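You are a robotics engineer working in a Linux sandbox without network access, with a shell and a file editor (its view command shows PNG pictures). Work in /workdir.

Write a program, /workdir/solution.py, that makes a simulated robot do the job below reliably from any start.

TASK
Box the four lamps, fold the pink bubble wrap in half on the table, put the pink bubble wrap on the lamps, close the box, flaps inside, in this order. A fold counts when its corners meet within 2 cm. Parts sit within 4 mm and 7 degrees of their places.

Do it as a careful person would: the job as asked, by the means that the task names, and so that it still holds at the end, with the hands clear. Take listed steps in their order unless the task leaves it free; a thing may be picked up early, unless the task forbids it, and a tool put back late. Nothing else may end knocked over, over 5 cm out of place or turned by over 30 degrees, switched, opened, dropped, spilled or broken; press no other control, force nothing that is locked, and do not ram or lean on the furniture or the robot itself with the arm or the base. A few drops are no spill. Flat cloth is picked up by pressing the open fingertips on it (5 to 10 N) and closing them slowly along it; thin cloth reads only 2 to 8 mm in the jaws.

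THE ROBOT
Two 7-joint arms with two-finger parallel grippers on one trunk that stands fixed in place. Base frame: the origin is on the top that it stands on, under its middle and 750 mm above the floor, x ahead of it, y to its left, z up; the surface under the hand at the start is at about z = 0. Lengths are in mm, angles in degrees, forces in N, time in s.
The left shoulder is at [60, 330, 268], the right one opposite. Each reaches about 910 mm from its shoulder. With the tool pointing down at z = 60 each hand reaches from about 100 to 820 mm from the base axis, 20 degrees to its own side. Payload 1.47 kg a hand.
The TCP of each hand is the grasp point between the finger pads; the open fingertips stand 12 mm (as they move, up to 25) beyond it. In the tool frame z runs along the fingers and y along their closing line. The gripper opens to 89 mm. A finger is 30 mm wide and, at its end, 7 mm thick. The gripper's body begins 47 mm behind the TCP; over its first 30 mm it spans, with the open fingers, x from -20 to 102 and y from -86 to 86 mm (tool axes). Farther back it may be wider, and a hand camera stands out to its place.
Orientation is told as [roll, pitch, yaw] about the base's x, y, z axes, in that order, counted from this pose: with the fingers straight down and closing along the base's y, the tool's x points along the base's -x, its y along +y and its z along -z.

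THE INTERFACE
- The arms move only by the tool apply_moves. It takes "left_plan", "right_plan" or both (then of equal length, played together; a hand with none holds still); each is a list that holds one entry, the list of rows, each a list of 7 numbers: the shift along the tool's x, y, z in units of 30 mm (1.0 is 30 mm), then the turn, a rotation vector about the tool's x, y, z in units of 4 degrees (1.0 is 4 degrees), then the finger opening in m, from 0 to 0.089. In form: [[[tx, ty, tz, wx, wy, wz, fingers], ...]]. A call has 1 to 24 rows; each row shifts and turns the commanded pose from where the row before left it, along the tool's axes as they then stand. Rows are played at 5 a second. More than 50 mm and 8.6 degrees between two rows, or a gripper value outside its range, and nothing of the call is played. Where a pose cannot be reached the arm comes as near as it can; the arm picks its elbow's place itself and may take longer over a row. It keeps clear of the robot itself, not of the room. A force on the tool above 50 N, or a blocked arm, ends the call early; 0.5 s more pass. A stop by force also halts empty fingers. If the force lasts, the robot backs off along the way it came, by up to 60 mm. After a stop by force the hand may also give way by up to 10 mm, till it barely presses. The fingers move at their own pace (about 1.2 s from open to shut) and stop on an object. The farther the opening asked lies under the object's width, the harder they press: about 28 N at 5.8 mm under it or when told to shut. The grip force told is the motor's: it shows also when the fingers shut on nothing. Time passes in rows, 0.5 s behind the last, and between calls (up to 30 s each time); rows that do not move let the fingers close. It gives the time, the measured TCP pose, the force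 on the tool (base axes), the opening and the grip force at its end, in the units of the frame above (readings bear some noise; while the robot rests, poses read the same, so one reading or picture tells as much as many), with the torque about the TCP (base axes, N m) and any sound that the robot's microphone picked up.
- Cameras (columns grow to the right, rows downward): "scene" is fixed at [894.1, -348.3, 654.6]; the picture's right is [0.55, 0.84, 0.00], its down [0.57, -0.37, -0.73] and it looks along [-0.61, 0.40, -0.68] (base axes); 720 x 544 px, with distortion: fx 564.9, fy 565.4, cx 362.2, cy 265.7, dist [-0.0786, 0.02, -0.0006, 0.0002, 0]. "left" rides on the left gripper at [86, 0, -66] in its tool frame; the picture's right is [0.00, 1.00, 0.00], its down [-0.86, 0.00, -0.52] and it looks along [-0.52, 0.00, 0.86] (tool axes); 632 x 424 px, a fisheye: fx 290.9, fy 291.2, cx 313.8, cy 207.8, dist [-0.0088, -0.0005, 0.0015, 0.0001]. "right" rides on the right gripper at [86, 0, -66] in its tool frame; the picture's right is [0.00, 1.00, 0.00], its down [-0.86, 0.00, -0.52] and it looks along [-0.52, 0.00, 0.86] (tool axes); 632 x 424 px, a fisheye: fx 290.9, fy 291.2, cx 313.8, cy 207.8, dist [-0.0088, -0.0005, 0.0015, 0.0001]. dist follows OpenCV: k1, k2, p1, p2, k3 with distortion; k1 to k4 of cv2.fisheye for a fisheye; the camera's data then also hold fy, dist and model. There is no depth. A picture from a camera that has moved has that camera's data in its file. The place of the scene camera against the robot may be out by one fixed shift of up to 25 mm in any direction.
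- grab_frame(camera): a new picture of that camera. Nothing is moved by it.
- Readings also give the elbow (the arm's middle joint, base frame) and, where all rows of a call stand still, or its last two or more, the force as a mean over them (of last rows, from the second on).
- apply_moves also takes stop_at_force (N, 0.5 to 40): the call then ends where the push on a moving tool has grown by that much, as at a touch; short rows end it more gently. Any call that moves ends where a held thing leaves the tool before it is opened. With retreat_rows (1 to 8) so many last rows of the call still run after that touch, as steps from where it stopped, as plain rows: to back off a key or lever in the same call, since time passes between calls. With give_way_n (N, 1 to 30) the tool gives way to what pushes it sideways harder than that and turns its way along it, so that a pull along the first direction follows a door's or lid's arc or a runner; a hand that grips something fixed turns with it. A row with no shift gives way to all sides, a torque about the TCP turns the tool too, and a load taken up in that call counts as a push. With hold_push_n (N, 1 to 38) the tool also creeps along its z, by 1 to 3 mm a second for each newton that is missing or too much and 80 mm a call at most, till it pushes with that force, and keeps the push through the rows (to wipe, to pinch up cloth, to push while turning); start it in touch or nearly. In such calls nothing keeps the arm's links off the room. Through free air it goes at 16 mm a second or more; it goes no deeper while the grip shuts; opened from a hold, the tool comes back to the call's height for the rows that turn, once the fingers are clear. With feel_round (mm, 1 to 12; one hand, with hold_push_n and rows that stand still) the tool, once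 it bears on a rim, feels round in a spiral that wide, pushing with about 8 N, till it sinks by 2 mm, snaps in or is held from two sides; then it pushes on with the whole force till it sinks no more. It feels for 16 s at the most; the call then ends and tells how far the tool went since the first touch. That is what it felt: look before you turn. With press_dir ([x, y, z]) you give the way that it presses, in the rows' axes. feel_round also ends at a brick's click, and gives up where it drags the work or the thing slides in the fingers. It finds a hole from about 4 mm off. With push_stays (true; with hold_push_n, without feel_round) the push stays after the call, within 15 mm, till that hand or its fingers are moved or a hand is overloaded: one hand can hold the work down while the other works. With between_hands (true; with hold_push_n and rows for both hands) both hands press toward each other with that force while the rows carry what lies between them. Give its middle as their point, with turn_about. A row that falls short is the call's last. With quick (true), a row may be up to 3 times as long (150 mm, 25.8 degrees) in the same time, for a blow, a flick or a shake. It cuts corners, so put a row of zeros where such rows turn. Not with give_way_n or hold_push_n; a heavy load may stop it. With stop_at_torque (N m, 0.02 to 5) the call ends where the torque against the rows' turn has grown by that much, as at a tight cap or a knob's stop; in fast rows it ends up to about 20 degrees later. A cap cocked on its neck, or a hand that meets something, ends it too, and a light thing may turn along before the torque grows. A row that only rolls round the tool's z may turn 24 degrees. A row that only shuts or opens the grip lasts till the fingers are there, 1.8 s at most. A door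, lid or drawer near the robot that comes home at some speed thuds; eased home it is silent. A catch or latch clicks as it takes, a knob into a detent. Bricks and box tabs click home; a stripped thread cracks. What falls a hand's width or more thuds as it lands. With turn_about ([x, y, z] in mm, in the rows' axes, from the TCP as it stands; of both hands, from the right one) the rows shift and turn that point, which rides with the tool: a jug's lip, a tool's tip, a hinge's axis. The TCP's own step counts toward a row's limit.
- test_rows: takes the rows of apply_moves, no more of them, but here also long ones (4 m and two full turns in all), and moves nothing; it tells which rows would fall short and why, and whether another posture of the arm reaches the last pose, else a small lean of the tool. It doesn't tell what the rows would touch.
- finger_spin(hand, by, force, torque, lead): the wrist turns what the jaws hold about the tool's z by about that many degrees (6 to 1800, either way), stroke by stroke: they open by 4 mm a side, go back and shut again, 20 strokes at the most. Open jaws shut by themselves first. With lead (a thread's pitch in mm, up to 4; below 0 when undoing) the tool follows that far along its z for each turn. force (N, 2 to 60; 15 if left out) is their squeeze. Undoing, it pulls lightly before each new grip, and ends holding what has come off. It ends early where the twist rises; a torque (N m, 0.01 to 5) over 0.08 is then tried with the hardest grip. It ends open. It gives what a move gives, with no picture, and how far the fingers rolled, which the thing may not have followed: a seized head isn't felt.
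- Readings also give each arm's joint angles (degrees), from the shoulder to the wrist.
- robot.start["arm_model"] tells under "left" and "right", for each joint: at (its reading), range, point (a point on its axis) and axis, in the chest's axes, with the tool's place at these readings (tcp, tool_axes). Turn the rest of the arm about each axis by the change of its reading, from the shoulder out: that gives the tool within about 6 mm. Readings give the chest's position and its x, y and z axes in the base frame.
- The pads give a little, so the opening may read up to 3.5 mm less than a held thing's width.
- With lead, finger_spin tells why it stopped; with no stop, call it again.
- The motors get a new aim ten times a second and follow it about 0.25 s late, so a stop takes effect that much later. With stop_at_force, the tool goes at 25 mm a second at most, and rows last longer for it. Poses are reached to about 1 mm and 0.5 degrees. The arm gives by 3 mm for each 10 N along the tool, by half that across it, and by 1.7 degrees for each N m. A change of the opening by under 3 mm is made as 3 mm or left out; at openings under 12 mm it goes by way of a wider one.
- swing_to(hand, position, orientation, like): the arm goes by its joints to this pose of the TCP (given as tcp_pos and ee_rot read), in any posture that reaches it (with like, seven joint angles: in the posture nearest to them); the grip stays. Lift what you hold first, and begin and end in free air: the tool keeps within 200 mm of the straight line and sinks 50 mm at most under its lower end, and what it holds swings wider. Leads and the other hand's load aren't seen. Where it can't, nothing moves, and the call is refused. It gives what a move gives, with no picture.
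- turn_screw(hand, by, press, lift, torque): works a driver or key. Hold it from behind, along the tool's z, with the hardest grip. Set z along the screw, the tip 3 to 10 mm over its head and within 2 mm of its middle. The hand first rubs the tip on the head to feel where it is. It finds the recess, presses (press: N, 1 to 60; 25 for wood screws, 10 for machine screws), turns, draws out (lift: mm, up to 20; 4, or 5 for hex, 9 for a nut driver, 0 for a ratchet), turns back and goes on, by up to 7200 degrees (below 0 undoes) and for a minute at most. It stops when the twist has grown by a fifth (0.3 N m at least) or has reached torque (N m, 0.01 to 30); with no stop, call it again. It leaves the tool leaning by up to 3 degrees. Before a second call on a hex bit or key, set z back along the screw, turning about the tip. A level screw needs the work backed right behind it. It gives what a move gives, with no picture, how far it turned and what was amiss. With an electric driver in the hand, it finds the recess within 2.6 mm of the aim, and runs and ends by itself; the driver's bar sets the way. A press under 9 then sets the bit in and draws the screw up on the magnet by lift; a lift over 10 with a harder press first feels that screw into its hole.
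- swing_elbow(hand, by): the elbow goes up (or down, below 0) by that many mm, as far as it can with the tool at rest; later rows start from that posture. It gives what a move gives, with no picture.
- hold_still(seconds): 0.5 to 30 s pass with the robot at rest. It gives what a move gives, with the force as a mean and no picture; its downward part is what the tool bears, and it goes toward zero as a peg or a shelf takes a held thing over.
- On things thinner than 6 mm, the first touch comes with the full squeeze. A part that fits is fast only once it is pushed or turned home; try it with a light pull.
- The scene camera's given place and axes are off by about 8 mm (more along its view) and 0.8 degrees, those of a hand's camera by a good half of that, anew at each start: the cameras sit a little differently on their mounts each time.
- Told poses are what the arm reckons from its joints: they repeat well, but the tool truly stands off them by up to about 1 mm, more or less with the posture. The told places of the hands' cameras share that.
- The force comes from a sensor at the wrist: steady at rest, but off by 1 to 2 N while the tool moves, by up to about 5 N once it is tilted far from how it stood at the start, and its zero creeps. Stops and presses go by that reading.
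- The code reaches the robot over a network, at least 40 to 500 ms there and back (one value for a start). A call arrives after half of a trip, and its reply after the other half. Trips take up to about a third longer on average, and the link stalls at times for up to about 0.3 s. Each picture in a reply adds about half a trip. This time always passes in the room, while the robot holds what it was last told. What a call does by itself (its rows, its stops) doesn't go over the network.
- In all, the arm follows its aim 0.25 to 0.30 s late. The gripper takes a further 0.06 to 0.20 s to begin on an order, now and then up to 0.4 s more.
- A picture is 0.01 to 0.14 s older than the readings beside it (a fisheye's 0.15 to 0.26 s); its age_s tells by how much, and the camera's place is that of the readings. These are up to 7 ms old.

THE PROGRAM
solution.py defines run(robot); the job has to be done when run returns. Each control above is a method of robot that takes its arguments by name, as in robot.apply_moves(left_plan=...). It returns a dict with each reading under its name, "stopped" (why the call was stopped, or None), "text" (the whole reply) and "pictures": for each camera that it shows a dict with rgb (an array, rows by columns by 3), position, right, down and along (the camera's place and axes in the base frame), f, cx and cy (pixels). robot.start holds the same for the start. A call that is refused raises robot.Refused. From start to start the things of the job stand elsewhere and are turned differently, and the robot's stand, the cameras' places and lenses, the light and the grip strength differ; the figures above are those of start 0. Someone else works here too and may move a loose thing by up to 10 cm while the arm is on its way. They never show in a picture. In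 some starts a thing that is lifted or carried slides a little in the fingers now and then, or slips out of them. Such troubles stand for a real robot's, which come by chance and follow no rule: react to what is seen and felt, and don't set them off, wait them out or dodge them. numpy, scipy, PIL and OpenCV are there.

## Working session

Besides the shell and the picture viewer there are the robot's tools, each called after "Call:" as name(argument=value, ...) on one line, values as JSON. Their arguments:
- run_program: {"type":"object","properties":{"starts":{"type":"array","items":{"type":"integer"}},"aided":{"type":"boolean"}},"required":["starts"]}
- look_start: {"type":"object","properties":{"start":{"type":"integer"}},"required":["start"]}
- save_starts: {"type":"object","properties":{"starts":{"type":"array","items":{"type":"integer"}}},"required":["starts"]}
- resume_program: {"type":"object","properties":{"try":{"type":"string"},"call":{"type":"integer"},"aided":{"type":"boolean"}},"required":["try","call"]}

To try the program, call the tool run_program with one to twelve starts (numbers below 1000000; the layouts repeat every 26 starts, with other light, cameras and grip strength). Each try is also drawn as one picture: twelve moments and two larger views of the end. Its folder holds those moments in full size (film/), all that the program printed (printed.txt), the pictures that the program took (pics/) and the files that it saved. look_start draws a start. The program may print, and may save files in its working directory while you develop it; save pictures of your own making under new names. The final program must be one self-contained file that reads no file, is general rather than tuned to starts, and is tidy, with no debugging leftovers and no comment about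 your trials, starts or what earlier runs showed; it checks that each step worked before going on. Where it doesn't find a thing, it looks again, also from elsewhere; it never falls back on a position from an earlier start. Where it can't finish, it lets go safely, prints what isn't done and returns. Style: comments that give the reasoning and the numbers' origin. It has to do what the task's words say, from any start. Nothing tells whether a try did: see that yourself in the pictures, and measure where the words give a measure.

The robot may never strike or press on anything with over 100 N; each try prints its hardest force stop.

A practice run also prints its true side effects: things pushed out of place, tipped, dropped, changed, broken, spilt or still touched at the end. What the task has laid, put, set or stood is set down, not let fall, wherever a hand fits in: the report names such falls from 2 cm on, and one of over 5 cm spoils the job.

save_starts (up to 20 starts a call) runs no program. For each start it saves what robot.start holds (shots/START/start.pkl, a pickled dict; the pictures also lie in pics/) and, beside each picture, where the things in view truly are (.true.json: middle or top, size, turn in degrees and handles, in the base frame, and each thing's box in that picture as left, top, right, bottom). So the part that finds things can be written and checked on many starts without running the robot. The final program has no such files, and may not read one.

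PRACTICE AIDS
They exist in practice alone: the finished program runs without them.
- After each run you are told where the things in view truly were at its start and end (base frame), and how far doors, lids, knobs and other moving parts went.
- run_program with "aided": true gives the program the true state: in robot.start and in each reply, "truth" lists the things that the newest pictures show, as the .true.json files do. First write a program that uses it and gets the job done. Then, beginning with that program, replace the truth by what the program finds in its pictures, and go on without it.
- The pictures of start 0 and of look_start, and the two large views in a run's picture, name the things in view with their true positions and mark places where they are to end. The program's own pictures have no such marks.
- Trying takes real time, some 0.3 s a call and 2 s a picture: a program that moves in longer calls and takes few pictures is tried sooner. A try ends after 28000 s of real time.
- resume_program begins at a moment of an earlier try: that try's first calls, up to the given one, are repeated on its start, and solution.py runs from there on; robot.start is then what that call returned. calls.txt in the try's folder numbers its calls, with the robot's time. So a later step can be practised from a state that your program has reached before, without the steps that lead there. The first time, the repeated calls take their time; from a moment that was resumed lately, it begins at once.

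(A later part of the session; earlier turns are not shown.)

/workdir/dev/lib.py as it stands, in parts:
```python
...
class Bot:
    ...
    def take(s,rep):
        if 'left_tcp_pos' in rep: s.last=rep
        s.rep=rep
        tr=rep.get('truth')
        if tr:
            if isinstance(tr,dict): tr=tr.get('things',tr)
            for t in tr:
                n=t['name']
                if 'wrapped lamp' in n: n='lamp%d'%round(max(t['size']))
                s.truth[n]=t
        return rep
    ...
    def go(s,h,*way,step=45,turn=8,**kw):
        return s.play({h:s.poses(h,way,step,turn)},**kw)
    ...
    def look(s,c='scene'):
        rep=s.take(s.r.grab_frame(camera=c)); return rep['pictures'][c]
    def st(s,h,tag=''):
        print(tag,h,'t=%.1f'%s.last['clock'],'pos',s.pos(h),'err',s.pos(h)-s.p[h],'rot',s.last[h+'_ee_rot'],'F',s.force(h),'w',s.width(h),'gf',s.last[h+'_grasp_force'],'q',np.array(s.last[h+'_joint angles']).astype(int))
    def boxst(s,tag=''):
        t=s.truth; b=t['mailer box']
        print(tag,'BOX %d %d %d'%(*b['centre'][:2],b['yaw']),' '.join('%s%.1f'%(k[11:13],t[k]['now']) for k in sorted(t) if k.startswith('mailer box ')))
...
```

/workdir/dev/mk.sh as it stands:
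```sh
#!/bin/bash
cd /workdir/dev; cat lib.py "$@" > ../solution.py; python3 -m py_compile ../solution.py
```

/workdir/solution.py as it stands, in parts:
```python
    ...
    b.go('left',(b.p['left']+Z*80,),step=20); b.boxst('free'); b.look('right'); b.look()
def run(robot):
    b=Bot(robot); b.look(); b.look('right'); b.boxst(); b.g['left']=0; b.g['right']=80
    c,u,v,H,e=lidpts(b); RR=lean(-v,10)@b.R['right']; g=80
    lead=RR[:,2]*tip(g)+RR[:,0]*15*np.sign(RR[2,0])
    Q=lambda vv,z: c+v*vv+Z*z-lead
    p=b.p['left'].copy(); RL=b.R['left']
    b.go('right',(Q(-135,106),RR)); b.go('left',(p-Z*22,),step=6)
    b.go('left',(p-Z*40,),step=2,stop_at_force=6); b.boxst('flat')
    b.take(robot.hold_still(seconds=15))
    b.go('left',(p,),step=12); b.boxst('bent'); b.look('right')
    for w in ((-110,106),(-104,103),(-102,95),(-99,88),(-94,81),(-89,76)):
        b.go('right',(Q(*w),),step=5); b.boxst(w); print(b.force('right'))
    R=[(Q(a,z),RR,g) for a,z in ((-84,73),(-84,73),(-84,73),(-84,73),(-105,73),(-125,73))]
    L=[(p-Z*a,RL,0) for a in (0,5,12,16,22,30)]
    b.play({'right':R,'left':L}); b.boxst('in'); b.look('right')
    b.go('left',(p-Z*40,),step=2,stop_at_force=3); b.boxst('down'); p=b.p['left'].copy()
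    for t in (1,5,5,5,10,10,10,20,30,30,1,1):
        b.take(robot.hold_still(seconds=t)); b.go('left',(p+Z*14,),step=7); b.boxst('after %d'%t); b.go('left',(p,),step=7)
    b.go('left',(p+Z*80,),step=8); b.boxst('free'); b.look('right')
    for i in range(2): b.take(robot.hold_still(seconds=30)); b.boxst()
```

Call:
resume_program(try="runs/018_start12", call=85, aided=true)

```text
start 12: the program ran to its end; ended at 432 s after 57 calls; force stops 0; side effects: none; picture: runs/026_start12/film.png
truly, at the start (base frame, mm): mailer box middle [466.0, -271.0, 30.0], turned 76.0 degrees; long wrapped lamp middle [325.0, 148.0, 21.0], turned -92.0 degrees; short wrapped lamp middle [341.0, 75.0, 21.0], turned -95.0 degrees; long wrapped lamp middle [318.0, 11.0, 21.0], turned -89.0 degrees; long wrapped lamp middle [225.0, -91.0, 21.0], turned -67.0 degrees; pink bubble wrap middle [540.0, 15.0, 2.0], its own corners [[458.0, 170.0, 2.0], [457.0, -140.0, 3.0], [622.0, -140.0, 2.0], [623.0, 170.0, 2.0]], 100% lying open; table top [350.0, -50.0, 0.0], turned -90.0 degrees; lamps top [466.0, -271.0, 45.0], turned 76.0 degrees; mailer box right flap middle [497.0, -142.0, 76.0], turned to 152.1 degrees (shut 0.0, open 180.0); mailer box lid middle [292.0, -226.0, 60.0], turned to 180.9 degrees (shut 0.0, open 180.0); white weighing tray middle [295.0, 258.0, 13.0], turned -90.0 degrees; mailer box left flap middle [430.0, -403.0, 58.0], turned to 180.1 degrees (shut 0.0, open 180.0); mailer box tuck flap middle [201.0, -204.0, 74.0], turned to 68.0 degrees (shut 90.0, open 0.0); marker pen middle [460.0, 370.0, 9.0], turned -70.0 degrees; green pass sticker middle [350.0, 358.0, 1.0], turned -70.0 degrees; green pass sticker middle [300.0, 355.0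, 1.0], turned -80.0 degrees
truly, at the end (base frame, mm): mailer box middle [380.0, -152.0, 30.0], turned 0.0 degrees; long wrapped lamp middle [452.0, -153.0, 24.0], turned 2.0 degrees; short wrapped lamp middle [362.0, -153.0, 24.0], turned -2.0 degrees; long wrapped lamp middle [409.0, -152.0, 24.0], turned -1.0 degrees; long wrapped lamp middle [308.0, -153.0, 24.0], turned 3.0 degrees; pink bubble wrap middle [568.0, 24.0, 2.0], its own corners [[455.0, 159.0, 2.0], [520.0, -144.0, 3.0], [681.0, -110.0, 2.0], [617.0, 193.0, 2.0]], 100% lying open; mailer box tuck flap middle [379.0, -241.0, 109.0], turned to 56.2 degrees (shut 90.0, open 0.0); mailer box lid middle [380.0, -146.0, 91.0], turned to 19.0 degrees (shut 0.0, open 180.0); mailer box left flap middle [317.0, -150.0, 60.0], turned to 2.0 degrees (shut 0.0, open 180.0); mailer box right flap middle [443.0, -150.0, 60.0], turned to 2.0 degrees (shut 0.0, open 180.0); blue bin middle [399.0, -632.0, 65.0], turned -96.0 degrees; small bubble wrap sheet middle [407.0, -632.0, 10.0], its own corners [[272.0, -531.0, 10.0], [254.0, -702.0, 10.0], [542.0, -733.0, 10.0], [560.0, -562.0, 10.0]], 100% lying open; large bubble wrap sheet middle [411.0, -634.0, 24.0], its own corners [[285.0, -523.0, 43.0], [255.0, -714.0, 37.0], [549.0, -744.0, 39.0], [559.0, -552.0, 39.0]], 89% lying open; small bubble wrap sheet middle [399.0, -633.0, 5.0], its own corners [[262.0, -535.0, 5.0], [247.0, -706.0, 6.0], [536.0, -732.0, 5.0], [551.0, -561.0, 5.0]], 100% lying open; small bubble wrap sheet middle [417.0, -634.0, 15.0], its own corners [[281.0, -535.0, 15.0], [265.0, -706.0, 15.0], [553.0, -734.0, 14.0], [570.0, -562.0, 15.0]], 100% lying open
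truly, parts that move: mailer box right flap turns from 0 (shut) to 180 (open) degrees: 152.1 at the start, 1 to 152.1 on the way, 2 at the end; mailer box lid turns from 0 (shut) to 180 (open) degrees: 180.9 at the start, -0 to 180.9 on the way, 19 at the end; mailer box left flap turns from 0 (shut) to 180 (open) degrees: 180.1 at the start, 1 to 180.1 on the way, 2 at the end; mailer box tuck flap turns from 90 (shut) to 0 (open) degrees: 68 at the start, -0 to 91.2 on the way, 56.2 at the end
 BOX 380 -154 0 le1.6 li12.4 ri1.6 tu72.7
flat BOX 380 -154 0 le1.0 li0.1 ri1.0 tu-0.0
bent BOX 380 -154 0 le1.6 li12.1 ri1.6 tu22.0
(-110, 106) BOX 380 -154 0 le1.6 li12.1 ri1.6 tu22.0
[-0.1  0.  -0.3]
(-104, 103) BOX 380 -154 0 le1.6 li12.1 ri1.6 tu22.0
[0.  0.  0.1]
(-102, 95) BOX 380 -154 0 le1.6 li12.1 ri1.6 tu38.4
[ 0.2  0.3 -0.1]
(-99, 88) BOX 380 -154 0 le1.6 li12.1 ri1.6 tu50.6
[ 0.2  0.  -0.1]
(-94, 81) BOX 380 -154 0 le1.6 li11.7 ri1.6 tu66.3
[-0.1 -0.1 -0.1]
(-89, 76) BOX 380 -154 0 le1.6 li11.4 ri1.6 tu84.2
[ 0.2 -0.1  0. ]
in BOX 380 -153 0 le1.0 li0.5 ri1.0 tu87.6
down BOX 380 -153 0 le1.0 li-0.0 ri1.0 tu87.1
after 1 BOX 380 -153 0 le1.0 li5.2 ri1.3 tu91.1
after 5 BOX 380 -152 0 le1.0 li5.1 ri1.3 tu91.1
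after 5 BOX 380 -152 0 le1.0 li5.2 ri1.3 tu91.1
after 5 BOX 380 -152 0 le1.0 li5.0 ri1.2 tu91.0
after 10 BOX 380 -152 0 le1.0 li5.1 ri1.3 tu91.1
after 10 BOX 380 -152 0 le1.0 li5.2 ri1.3 tu91.1
after 10 BOX 380 -152 0 le1.0 li5.4 ri1.3 tu91.2
after 20 BOX 380 -152 0 le1.0 li5.4 ri1.3 tu91.2
after 30 BOX 380 -152 0 le1.0 li5.3 ri1.3 tu91.2
after 30 BOX 380 -152 0 le1.0 li5.2 ri1.3 tu91.1
after 1 BOX 380 -152 0 le1.0 li5.2 ri1.3 tu91.1
after 1 BOX 380 -152 0 le1.0 li5.1 ri1.3 tu91.1
free BOX 380 -152 0 le1.0 li19.0 ri2.0 tu56.2
 BOX 380 -152 0 le1.0 li19.0 ri2.0 tu56.2
 BOX 380 -152 0 le1.0 li19.0 ri2.0 tu56.2
```

```bash
cd /workdir; python3 - <<'EOF'
s=open('dev/lib.py').read()
s=s.replace("        s.rep=rep\n","        s.rep=rep\n        if rep.get('heard'): print('  HEARD',rep['heard'],rep.get('clock'))\n")
open('dev/lib.py','w').write(s)
EOF
tail -32 runs/024_start12/calls.txt | tr '\n' ';'; ls runs/024_start12 runs/024_start12/film
python3 - <<'EOF'
s=open('/workdir/runs/024_start12/solution.py').read()
s=s[s.rindex('def run(robot)'):]
s=s.replace("b.boxst('after %d'%t);","b.boxst('after %d'%t); b.st('left');").replace("b.boxst(); b.go('left',(p,),step=4)","b.boxst(); b.go('left',(p,),step=4); b.boxst('dn'); b.st('left')").replace("for i in range(3): b.take(robot.hold_still(seconds=10)); b.boxst()","b.look('right'); b.look('left'); b.look()")
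open('/workdir/dev/e12.py','w').write(s)
EOF
dev/mk.sh steps.py close1.py e12.py
```

```text
84 174.1 s apply_moves;85 175.7 s apply_moves;86 175.8 s grab_frame;87 175.9 s grab_frame;88 176.8 s apply_moves;89 178.4 s apply_moves;90 179.3 s apply_moves;91 180.1 s apply_moves;92 180.9 s apply_moves;93 181.8 s apply_moves;94 202.3 s hold_still;95 204.0 s apply_moves;96 204.8 s apply_moves;97 206.8 s apply_moves;98 208.5 s apply_moves;99 209.8 s apply_moves;100 210.9 s hold_still;101 212.6 s apply_moves;102 215.2 s hold_still;103 216.8 s apply_moves;104 227.4 s hold_still;105 229.0 s apply_moves;106 231.6 s hold_still;107 233.2 s apply_moves;108 253.8 s hold_still;109 255.4 s apply_moves;110 258.0 s hold_still;111 259.7 s apply_moves;112 262.3 s apply_moves;113 272.9 s hold_still;114 283.5 s hold_still;115 294.1 s hold_still;runs/024_start12:
calls.txt
film
film.png
pics
printed.txt
solution.py

runs/024_start12/film:
00_174s.png
01_176s.png
02_176s.png
03_202s.png
04_215s.png
05_227s.png
06_227s.png
07_254s.png
08_273s.png
09_294s.png
10_294s.png
11_294s.png
```

Call:
resume_program(try="runs/018_start12", call=85, aided=true)

```text
start 12: the program ran to its end; ended at 263 s after 30 calls; force stops 0; side effects: none; picture: runs/027_start12/film.png
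truly, at the start (base frame, mm): mailer box middle [466.0, -271.0, 30.0], turned 76.0 degrees; long wrapped lamp middle [325.0, 148.0, 21.0], turned -92.0 degrees; short wrapped lamp middle [341.0, 75.0, 21.0], turned -95.0 degrees; long wrapped lamp middle [318.0, 11.0, 21.0], turned -89.0 degrees; long wrapped lamp middle [225.0, -91.0, 21.0], turned -67.0 degrees; pink bubble wrap middle [540.0, 15.0, 2.0], its own corners [[458.0, 170.0, 2.0], [457.0, -140.0, 3.0], [622.0, -140.0, 2.0], [623.0, 170.0, 2.0]], 100% lying open; table top [350.0, -50.0, 0.0], turned -90.0 degrees; lamps top [466.0, -271.0, 45.0], turned 76.0 degrees; mailer box right flap middle [497.0, -142.0, 76.0], turned to 152.1 degrees (shut 0.0, open 180.0); mailer box lid middle [292.0, -226.0, 60.0], turned to 180.9 degrees (shut 0.0, open 180.0); white weighing tray middle [295.0, 258.0, 13.0], turned -90.0 degrees; mailer box left flap middle [430.0, -403.0, 58.0], turned to 180.1 degrees (shut 0.0, open 180.0); mailer box tuck flap middle [201.0, -204.0, 74.0], turned to 68.0 degrees (shut 90.0, open 0.0); marker pen middle [460.0, 370.0, 9.0], turned -70.0 degrees; green pass sticker middle [350.0, 358.0, 1.0], turned -70.0 degrees; green pass sticker middle [300.0, 355.0, 1.0], turned -80.0 degrees
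truly, at the end (base frame, mm): mailer box middle [380.0, -153.0, 30.0], turned 0.0 degrees; pink bubble wrap middle [568.0, 24.0, 2.0], its own corners [[455.0, 159.0, 2.0], [520.0, -144.0, 3.0], [681.0, -110.0, 2.0], [617.0, 193.0, 2.0]], 100% lying open; table top [350.0, -50.0, 0.0], turned -90.0 degrees; lamps top [380.0, -153.0, 45.0], turned 0.0 degrees; mailer box tuck flap middle [380.0, -240.0, 46.0], turned to 87.2 degrees (shut 90.0, open 0.0); mailer box lid middle [380.0, -151.0, 62.0], turned to 0.1 degrees (shut 0.0, open 180.0); mailer box right flap middle [443.0, -151.0, 59.0], turned to 1.0 degrees (shut 0.0, open 180.0); blue bin middle [399.0, -632.0, 65.0], turned -96.0 degrees; small bubble wrap sheet middle [407.0, -632.0, 10.0], its own corners [[272.0, -531.0, 10.0], [254.0, -702.0, 10.0], [542.0, -733.0, 10.0], [560.0, -562.0, 10.0]], 100% lying open; large bubble wrap sheet middle [411.0, -634.0, 24.0], its own corners [[285.0, -523.0, 43.0], [255.0, -714.0, 37.0], [549.0, -744.0, 39.0], [559.0, -552.0, 39.0]], 89% lying open; small bubble wrap sheet middle [399.0, -633.0, 5.0], its own corners [[262.0, -535.0, 5.0], [247.0, -706.0, 6.0], [536.0, -732.0, 5.0], [551.0, -561.0, 5.0]], 100% lying open; small bubble wrap sheet middle [417.0, -634.0, 15.0], its own corners [[281.0, -535.0, 15.0], [265.0, -706.0, 15.0], [553.0, -734.0, 14.0], [570.0, -562.0, 15.0]], 100% lying open
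truly, parts that move: mailer box right flap turns from 0 (shut) to 180 (open) degrees: 152.1 at the start, 1 to 152.1 on the way, 1 at the end; mailer box lid turns from 0 (shut) to 180 (open) degrees: 180.9 at the start, -0 to 180.9 on the way, 0.1 at the end; mailer box left flap turns from 0 (shut) to 180 (open) degrees: 180.1 at the start, 1 to 180.1 on the way, 1 at the end; mailer box tuck flap turns from 90 (shut) to 0 (open) degrees: 68 at the start, 19.5 to 95 on the way, 87.2 at the end
 BOX 380 -154 0 le1.6 li12.4 ri1.6 tu72.7
 BOX 380 -154 0 le1.1 li1.8 ri1.1 tu45.0
 BOX 380 -154 0 le1.1 li1.4 ri1.1 tu37.6
 BOX 380 -154 0 le1.0 li1.1 ri1.0 tu29.7
 BOX 380 -154 0 le1.0 li0.7 ri1.0 tu20.1
bent BOX 380 -154 0 le1.6 li12.3 ri1.6 tu40.5
 BOX 380 -154 0 le1.6 li12.3 ri1.6 tu40.5
  HEARD thud 206.8
pushed BOX 380 -153 0 le1.6 li12.2 ri1.6 tu95.0
  HEARD thud 208.5
in BOX 380 -153 0 le1.0 li0.5 ri1.0 tu87.6
down BOX 380 -153 0 le1.0 li-0.0 ri1.0 tu87.1
after 0 BOX 380 -153 0 le1.3 li6.5 ri1.3 tu91.7
 left t=212.6 pos [ 379.7 -196.7  101.4] err [-0.1  0.4  0. ] rot [40.0, 0.0, -180.0] F [ 0.4 -0.2 -0.1] w 0.0 gf 22.9 q [ 28  28  32 117  57   9  -1]
 BOX 380 -153 0 le1.3 li6.5 ri1.3 tu91.7
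  HEARD thud 216.8
dn BOX 380 -153 0 le1.0 li0.0 ri1.0 tu87.1
 left t=216.8 pos [ 379.8 -197.    84.6] err [0.  0.1 0.2] rot [40.1, 0.0, -180.0] F [ 0.4 -0.2  0.3] w 0.0 gf 22.5 q [ 27  31  33 116  59   7  -5]
after 10 BOX 380 -153 0 le1.3 li5.1 ri1.3 tu91.1
 left t=229.0 pos [ 379.5 -197.2  101.4] err [-0.3 -0.1  0. ] rot [40.0, 0.0, -180.0] F [ 0.1 -0.3 -0.3] w 0.0 gf 22.4 q [ 28  28  32 117  57   9  -1]
 BOX 380 -153 0 le1.3 li5.1 ri1.3 tu91.1
  HEARD thud 233.2
dn BOX 380 -153 0 le1.0 li-0.0 ri1.0 tu87.1
 left t=233.2 pos [ 379.1 -197.2   84.6] err [-0.7 -0.1  0.2] rot [40.1, 0.0, -180.0] F [ 0.2 -0.3  0.4] w 0.0 gf 22.7 q [ 27  31  34 116  59   7  -5]
after 20 BOX 380 -153 0 le1.1 li1.4 ri1.1 tu88.4
 left t=255.4 pos [ 379.8 -197.3  101.2] err [ 0.  -0.2 -0.2] rot [40.0, 0.0, -180.0] F [ 0.3 -0.3 -0.3] w 0.0 gf 22.6 q [ 28  28  32 117  57   9  -1]
 BOX 380 -153 0 le1.1 li1.4 ri1.1 tu88.4
dn BOX 380 -153 0 le1.0 li0.1 ri1.0 tu87.2
 left t=259.7 pos [ 379.7 -197.    84.9] err [-0.1  0.1  0.5] rot [40.1, 0.0, -180.0] F [ 0.3 -0.2  0.2] w 0.0 gf 22.7 q [ 27  31  34 116  59   7  -5]
free BOX 380 -153 0 le1.0 li0.1 ri1.0 tu87.2
```

```bash
cd /workdir; ls; ls dev runs | head -100; cat dev/lib.py
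```

```text
__pycache__
dev
pics
runs
shots
solution.py
start0
dev:
a.png
b.png
close1.py
common.py
e1.py
e10.py
e11.py
e12.py
e2.py
e3.py
e4.py
e5.py
e6.py
e7.py
e8.py
e9.py
lay0.png
lay1.png
layouts.py
lib.py
m0.png
m1.png
mk.sh
mont.py
steps.py

runs:
002_start1
004_start0
005_start9
006_start9
007_start9
008_start9
009_start35
009_start9
010_start24
010_start35
010_start9
011_start0
011_start9
012_start0
012_start12
013_start12
014_start12
015_start12
016_start12
017_start12
018_start12
019_start12
020_start12
021_start12
022_start12
023_start12
024_start12
025_start12
026_start12
027_start12
import time, json, pickle
import numpy as np, cv2
from scipy.spatial.transform import Rotation as Rot, Slerp
R0=np.diag([-1.,1.,-1.])
Z=np.array([0,0,1.])
def unit(v): v=np.asarray(v,float); return v/np.linalg.norm(v)
def rpy2R(r): return Rot.from_euler('xyz',r,degrees=True).as_matrix()@R0
def R2rpy(R): return Rot.from_matrix(R@R0).as_euler('xyz',degrees=True)
def rot(axis,deg): return Rot.from_rotvec(unit(axis)*np.radians(deg)).as_matrix()
def down(yaw): return rpy2R([0,0,yaw])
def frame(z,x):
    z=unit(z); x=np.asarray(x,float); x=unit(x-z*(x@z)); return np.column_stack([x,np.cross(z,x),z])
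np.set_printoptions(precision=1,suppress=True,linewidth=200)
BASE={'left':np.array([60,330,0.]),'right':np.array([60,-330,0.])}
def heading(d): return np.degrees(np.arctan2(d[1],d[0]))
def azim(h,p,R=R0): return heading(p-R[:,2]*247-BASE[h])
def split(R):
    ax=np.cross(-Z,R[:,2]); n=np.linalg.norm(ax)
    t=ax/n*np.arctan2(n,-R[2,2]) if n>1e-9 else np.zeros(3)
    x=Rot.from_rotvec(-t).as_matrix()@R[:,0]
    return heading(-x),t
def easy(h,p,yaw):
    rho=(yaw-azim(h,np.asarray(p,float)))%360
    return yaw if 90<=rho<=270 else yaw+180
def lean(toward,deg): return rot(np.cross(Z,toward),deg)
class Bot:
    def __init__(s,robot):
        s.r=robot; s.last=robot.start; s.truth={}; s.take(robot.start); s.n=0
        s.p={};s.R={};s.g={}; s.model=robot.start.get('arm_model') or MODEL
        for h in('left','right'): s.sync(h); s.g[h]=min(89,s.last[h+'_grip_width']+0.3)
    def take(s,rep):
        if 'left_tcp_pos' in rep: s.last=rep
        s.rep=rep
        if rep.get('heard'): print('  HEARD',rep['heard'],rep.get('clock'))
        tr=rep.get('truth')
        if tr:
            if isinstance(tr,dict): tr=tr.get('things',tr)
            for t in tr:
                n=t['name']
                if 'wrapped lamp' in n: n='lamp%d'%round(max(t['size']))
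                s.truth[n]=t
        return rep
    def pos(s,h): return np.array(s.last[h+'_tcp_pos'],float)
    def ori(s,h): return rpy2R(s.last[h+'_ee_rot'])
    def force(s,h): return np.array(s.last[h+'_ft_force'],float)
    def width(s,h): return s.last[h+'_grip_width']
    def sync(s,h): s.p[h]=s.pos(h); s.R[h]=s.ori(h)
    def poses(s,h,way,step=45,turn=8):
        p,R,g=s.p[h],s.R[h],s.g[h]; out=[]
        q7=s.last[h+'_joint angles'][6]
        yaw,t=split(R); want=azim(h,p,R)+(q7+180 if h=='left' else 180-q7); yaw+=360*round((want-yaw)/360)
        for w in way:
            q=p if w[0] is None else np.asarray(w[0],float); Q=R if len(w)<2 or w[1] is None else w[1]; f=g if len(w)<3 or w[2] is None else w[2]
            yaw2,t2=split(Q); az=azim(h,q,Q)
            yaw2=az+(yaw2-az)%360
            if Q is R: yaw2=yaw
            n=max(1,int(np.ceil(max(np.linalg.norm(q-p)/step,(abs(yaw2-yaw)+np.degrees(np.linalg.norm(t2-t)))/turn)-1e-6)), w[3] if len(w)>3 else 1)
            for i in range(1,n+1):
                k=i/n; out.append((p+(q-p)*k,Rot.from_rotvec(t+(t2-t)*k).as_matrix()@down(yaw+(yaw2-yaw)*k),g+(f-g)*k))
            p,R,g,yaw,t=q,Q,f,yaw2,t2
        return out
    def rows(s,h,poses):
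        p,R=s.p[h],s.R[h]; rows=[]
        for q,Q,g in poses:
            rows.append([*(R.T@(q-p)/30),*(np.degrees(Rot.from_matrix(R.T@Q).as_rotvec())/4),min(max(g,0),89)/1000]); p,R=q,Q
        return [[float(x) for x in r] for r in rows]
    def play(s,plans,**kw):
        n=max(len(v) for v in plans.values())
        plans={h:v+[v[-1]]*(n-len(v)) for h,v in plans.items()}
        for i in range(0,n,24):
            rep=s.take(s.r.apply_moves(**{h+'_plan':[s.rows(h,v[i:i+24])] for h,v in plans.items()},**kw))
            for h,v in plans.items(): s.p[h],s.R[h],s.g[h]=v[i:i+24][-1]
            for h in plans:
                e=np.linalg.norm(s.pos(h)-s.p[h])
                if e>30 and not rep['stopped'] and 'hold_push_n' not in kw: s.st(h,'SHORT'); raise RuntimeError('short')
            if rep['stopped'] and 'blocked' in rep['stopped']: raise RuntimeError(rep['stopped'])
            if rep['stopped'] or 'hold_push_n' in kw or 'give_way_n' in kw:
                for h in plans: s.sync(h)
            if rep['stopped']:
                if 'as was asked' not in rep['stopped']: print('   stopped:',rep['stopped'][:120])
                break
        return rep
    def go(s,h,*way,step=45,turn=8,**kw):
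        return s.play({h:s.poses(h,way,step,turn)},**kw)
    def grip(s,h,g,n=1,**kw): return s.play({h:[(s.p[h],s.R[h],g)]*n},**kw)
    def look(s,c='scene'):
        rep=s.take(s.r.grab_frame(camera=c)); return rep['pictures'][c]
    def st(s,h,tag=''):
        print(tag,h,'t=%.1f'%s.last['clock'],'pos',s.pos(h),'err',s.pos(h)-s.p[h],'rot',s.last[h+'_ee_rot'],'F',s.force(h),'w',s.width(h),'gf',s.last[h+'_grasp_force'],'q',np.array(s.last[h+'_joint angles']).astype(int))
    def boxst(s,tag=''):
        t=s.truth; b=t['mailer box']
        print(tag,'BOX %d %d %d'%(*b['centre'][:2],b['yaw']),' '.join('%s%.1f'%(k[11:13],t[k]['now']) for k in sorted(t) if k.startswith('mailer box ')))
    def boxframe(s):
        t=s.truth; c=np.array(t['mailer box']['centre'],float); c[2]=0
        yw=t['mailer box']['yaw']; u=np.array([np.cos(np.radians(yw)),np.sin(np.radians(yw)),0]); v=np.cross(Z,u)
        return c,u,v
def tip(g): return 12+np.sqrt(55**2-(35.47-(88.7-g)/2)**2)-42.04
def wst(b,tag=''):
    w=b.truth['pink bubble wrap']; C=np.array(w['own_corners'])
    ex=unit(C[3]-C[0]); ey=np.cross(Z,ex)
    d=[(int((C[i]-C[j])@ex),int((C[i]-C[j])@ey)) for i,j in((1,0),(2,3))]
    print(tag,'WRAP',C.astype(int).tolist(),'top',w['top_z'],'d',d,'gaps %.0f %.0f'%(np.linalg.norm(C[0]-C[1]),np.linalg.norm(C[2]-C[3])))
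def key(robot): return int(robot.start['pictures']['scene']['position'][0])
def lampst(b,tag=''):
    c,u,v=b.boxframe(); yaw=np.degrees(np.arctan2(u[1],u[0]))
    print(tag,'box',c[:2],'%.0f'%yaw,[(n[4:],int(round((np.array(t['centre'])-c)@u)),int(round((np.array(t['centre'])-c)@v)),int(t['centre'][2]),int((t['yaw']-yaw+90)%180-90),t['tilt']) for n,t in b.truth.items() if n[:4]=='lamp' and n!='lamps' and np.linalg.norm(np.array(t['centre'])-c)<130])
from scipy.optimize import least_squares
CHEST=np.array([0,0,268.])
def fk(m,q):
    R=np.eye(3); t=np.zeros(3)
    for a,pt,ax,qi in zip(m['at'],m['point'],m['axis'],q):
        Q=rot(ax,qi-a); t=t+R@(np.array(pt)-Q@np.array(pt)); R=R@Q
    return R@np.array(m['tcp'])+t+CHEST, R@np.array(m['tool_axes']).T
def ik(m,h,p,R):
    sg=1 if h=='right' else -1; az=azim(h,p,R); rho=(split(R)[0]-az)%360
    lo,hi=np.array(m['range']).T; free=[0,1,3,4,5,6]
    def full(x): return np.insert(x,2,0)
    def res(x):
        q,Q=fk(m,full(x)); return np.r_[q-p,200*Rot.from_matrix(Q@R.T).as_rotvec()]
    x0=np.clip([sg*az,0,115,0,65,sg*(180-rho)],lo[free]+1,hi[free]-1)
    r=least_squares(res,x0,bounds=(lo[free],hi[free]),max_nfev=60)
    return full(r.x),np.linalg.norm(r.fun)
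def swing(b,h,p,R):
    p=np.array(p,float); q,e=ik(b.model[h],h,p,R)
    b.take(b.r.swing_to(hand=h,position=[float(x) for x in p],orientation=[float(x) for x in R2rpy(R)],like=[float(x) for x in q]))
    b.p[h],b.R[h]=p,R; print('swing',q.astype(int),'%.1f'%e); b.st(h)
MODEL={'left': {'at': [79.99, -50.97, -43.08, 125.3, -32.22, 95.69, -134.1], 'range': [[-175.0, 175.0], [-116.0, 118.0], [-175.0, 175.0], [-3.0, 181.0], [-175.0, 175.0], [-95.0, 178.0], [-175.0, 175.0]], 'point': [[60.0, 330.0, 0.0], [60.0, 330.0, 0.0], [20.5, 554.2, 184.5], [60.0, 536.6, 214.3], [322.2, 325.2, 313.5], [322.2, 325.2, 313.5], [375.0, 270.6, 216.5]], 'axis': [[0.0, 0.0, -1.0], [0.9848, 0.1738, 0.0], [0.135, -0.765, -0.6297], [0.6446, 0.5504, -0.5306], [-0.6922, 0.7149, -0.0992], [0.7185, 0.6956, -0.0001], [0.0001, 0.0001, 1.0]], 'slides': [False, False, False, False, False, False, False], 'tcp': [375.0, 270.6, 66.7], 'tool_axes': [[-1.0, 0.0004, 0.0001], [0.0004, 1.0, -0.0001], [-0.0001, -0.0001, -1.0]]}, 'right': {'at': [44.55, -15.01, -6.7, 119.79, -1.81, 75.13, -141.44], 'range': [[-175.0, 175.0], [-116.0, 118.0], [-175.0, 175.0], [-3.0, 181.0], [-175.0, 175.0], [-95.0, 178.0], [-175.0, 175.0]], 'point': [[60.0, -330.0, 0.0], [60.0, -330.0, 0.0], [5.9, -383.3, 283.0], [46.1, -352.3, 296.5], [322.1, -135.6, 283.5], [322.1, -135.6, 283.5], [381.5, -88.2, 186.5]], 'axis': [[0.0, 0.0, 1.0], [-0.7016, 0.7126, 0.0], [-0.1846, -0.1818, 0.9659], [-0.6164, 0.7868, 0.0302], [0.756, 0.6022, -0.2566], [-0.6231, 0.7822, -0.0002], [0.0002, -0.0001, -1.0]], 'slides': [False, False, False, False, False, False, False], 'tcp': [381.6, -88.2, 36.7], 'tool_axes': [[-1.0, 0.0003, -0.0002], [0.0003, 1.0, -0.0001], [0.0002, -0.0001, -1.0]]}}
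```

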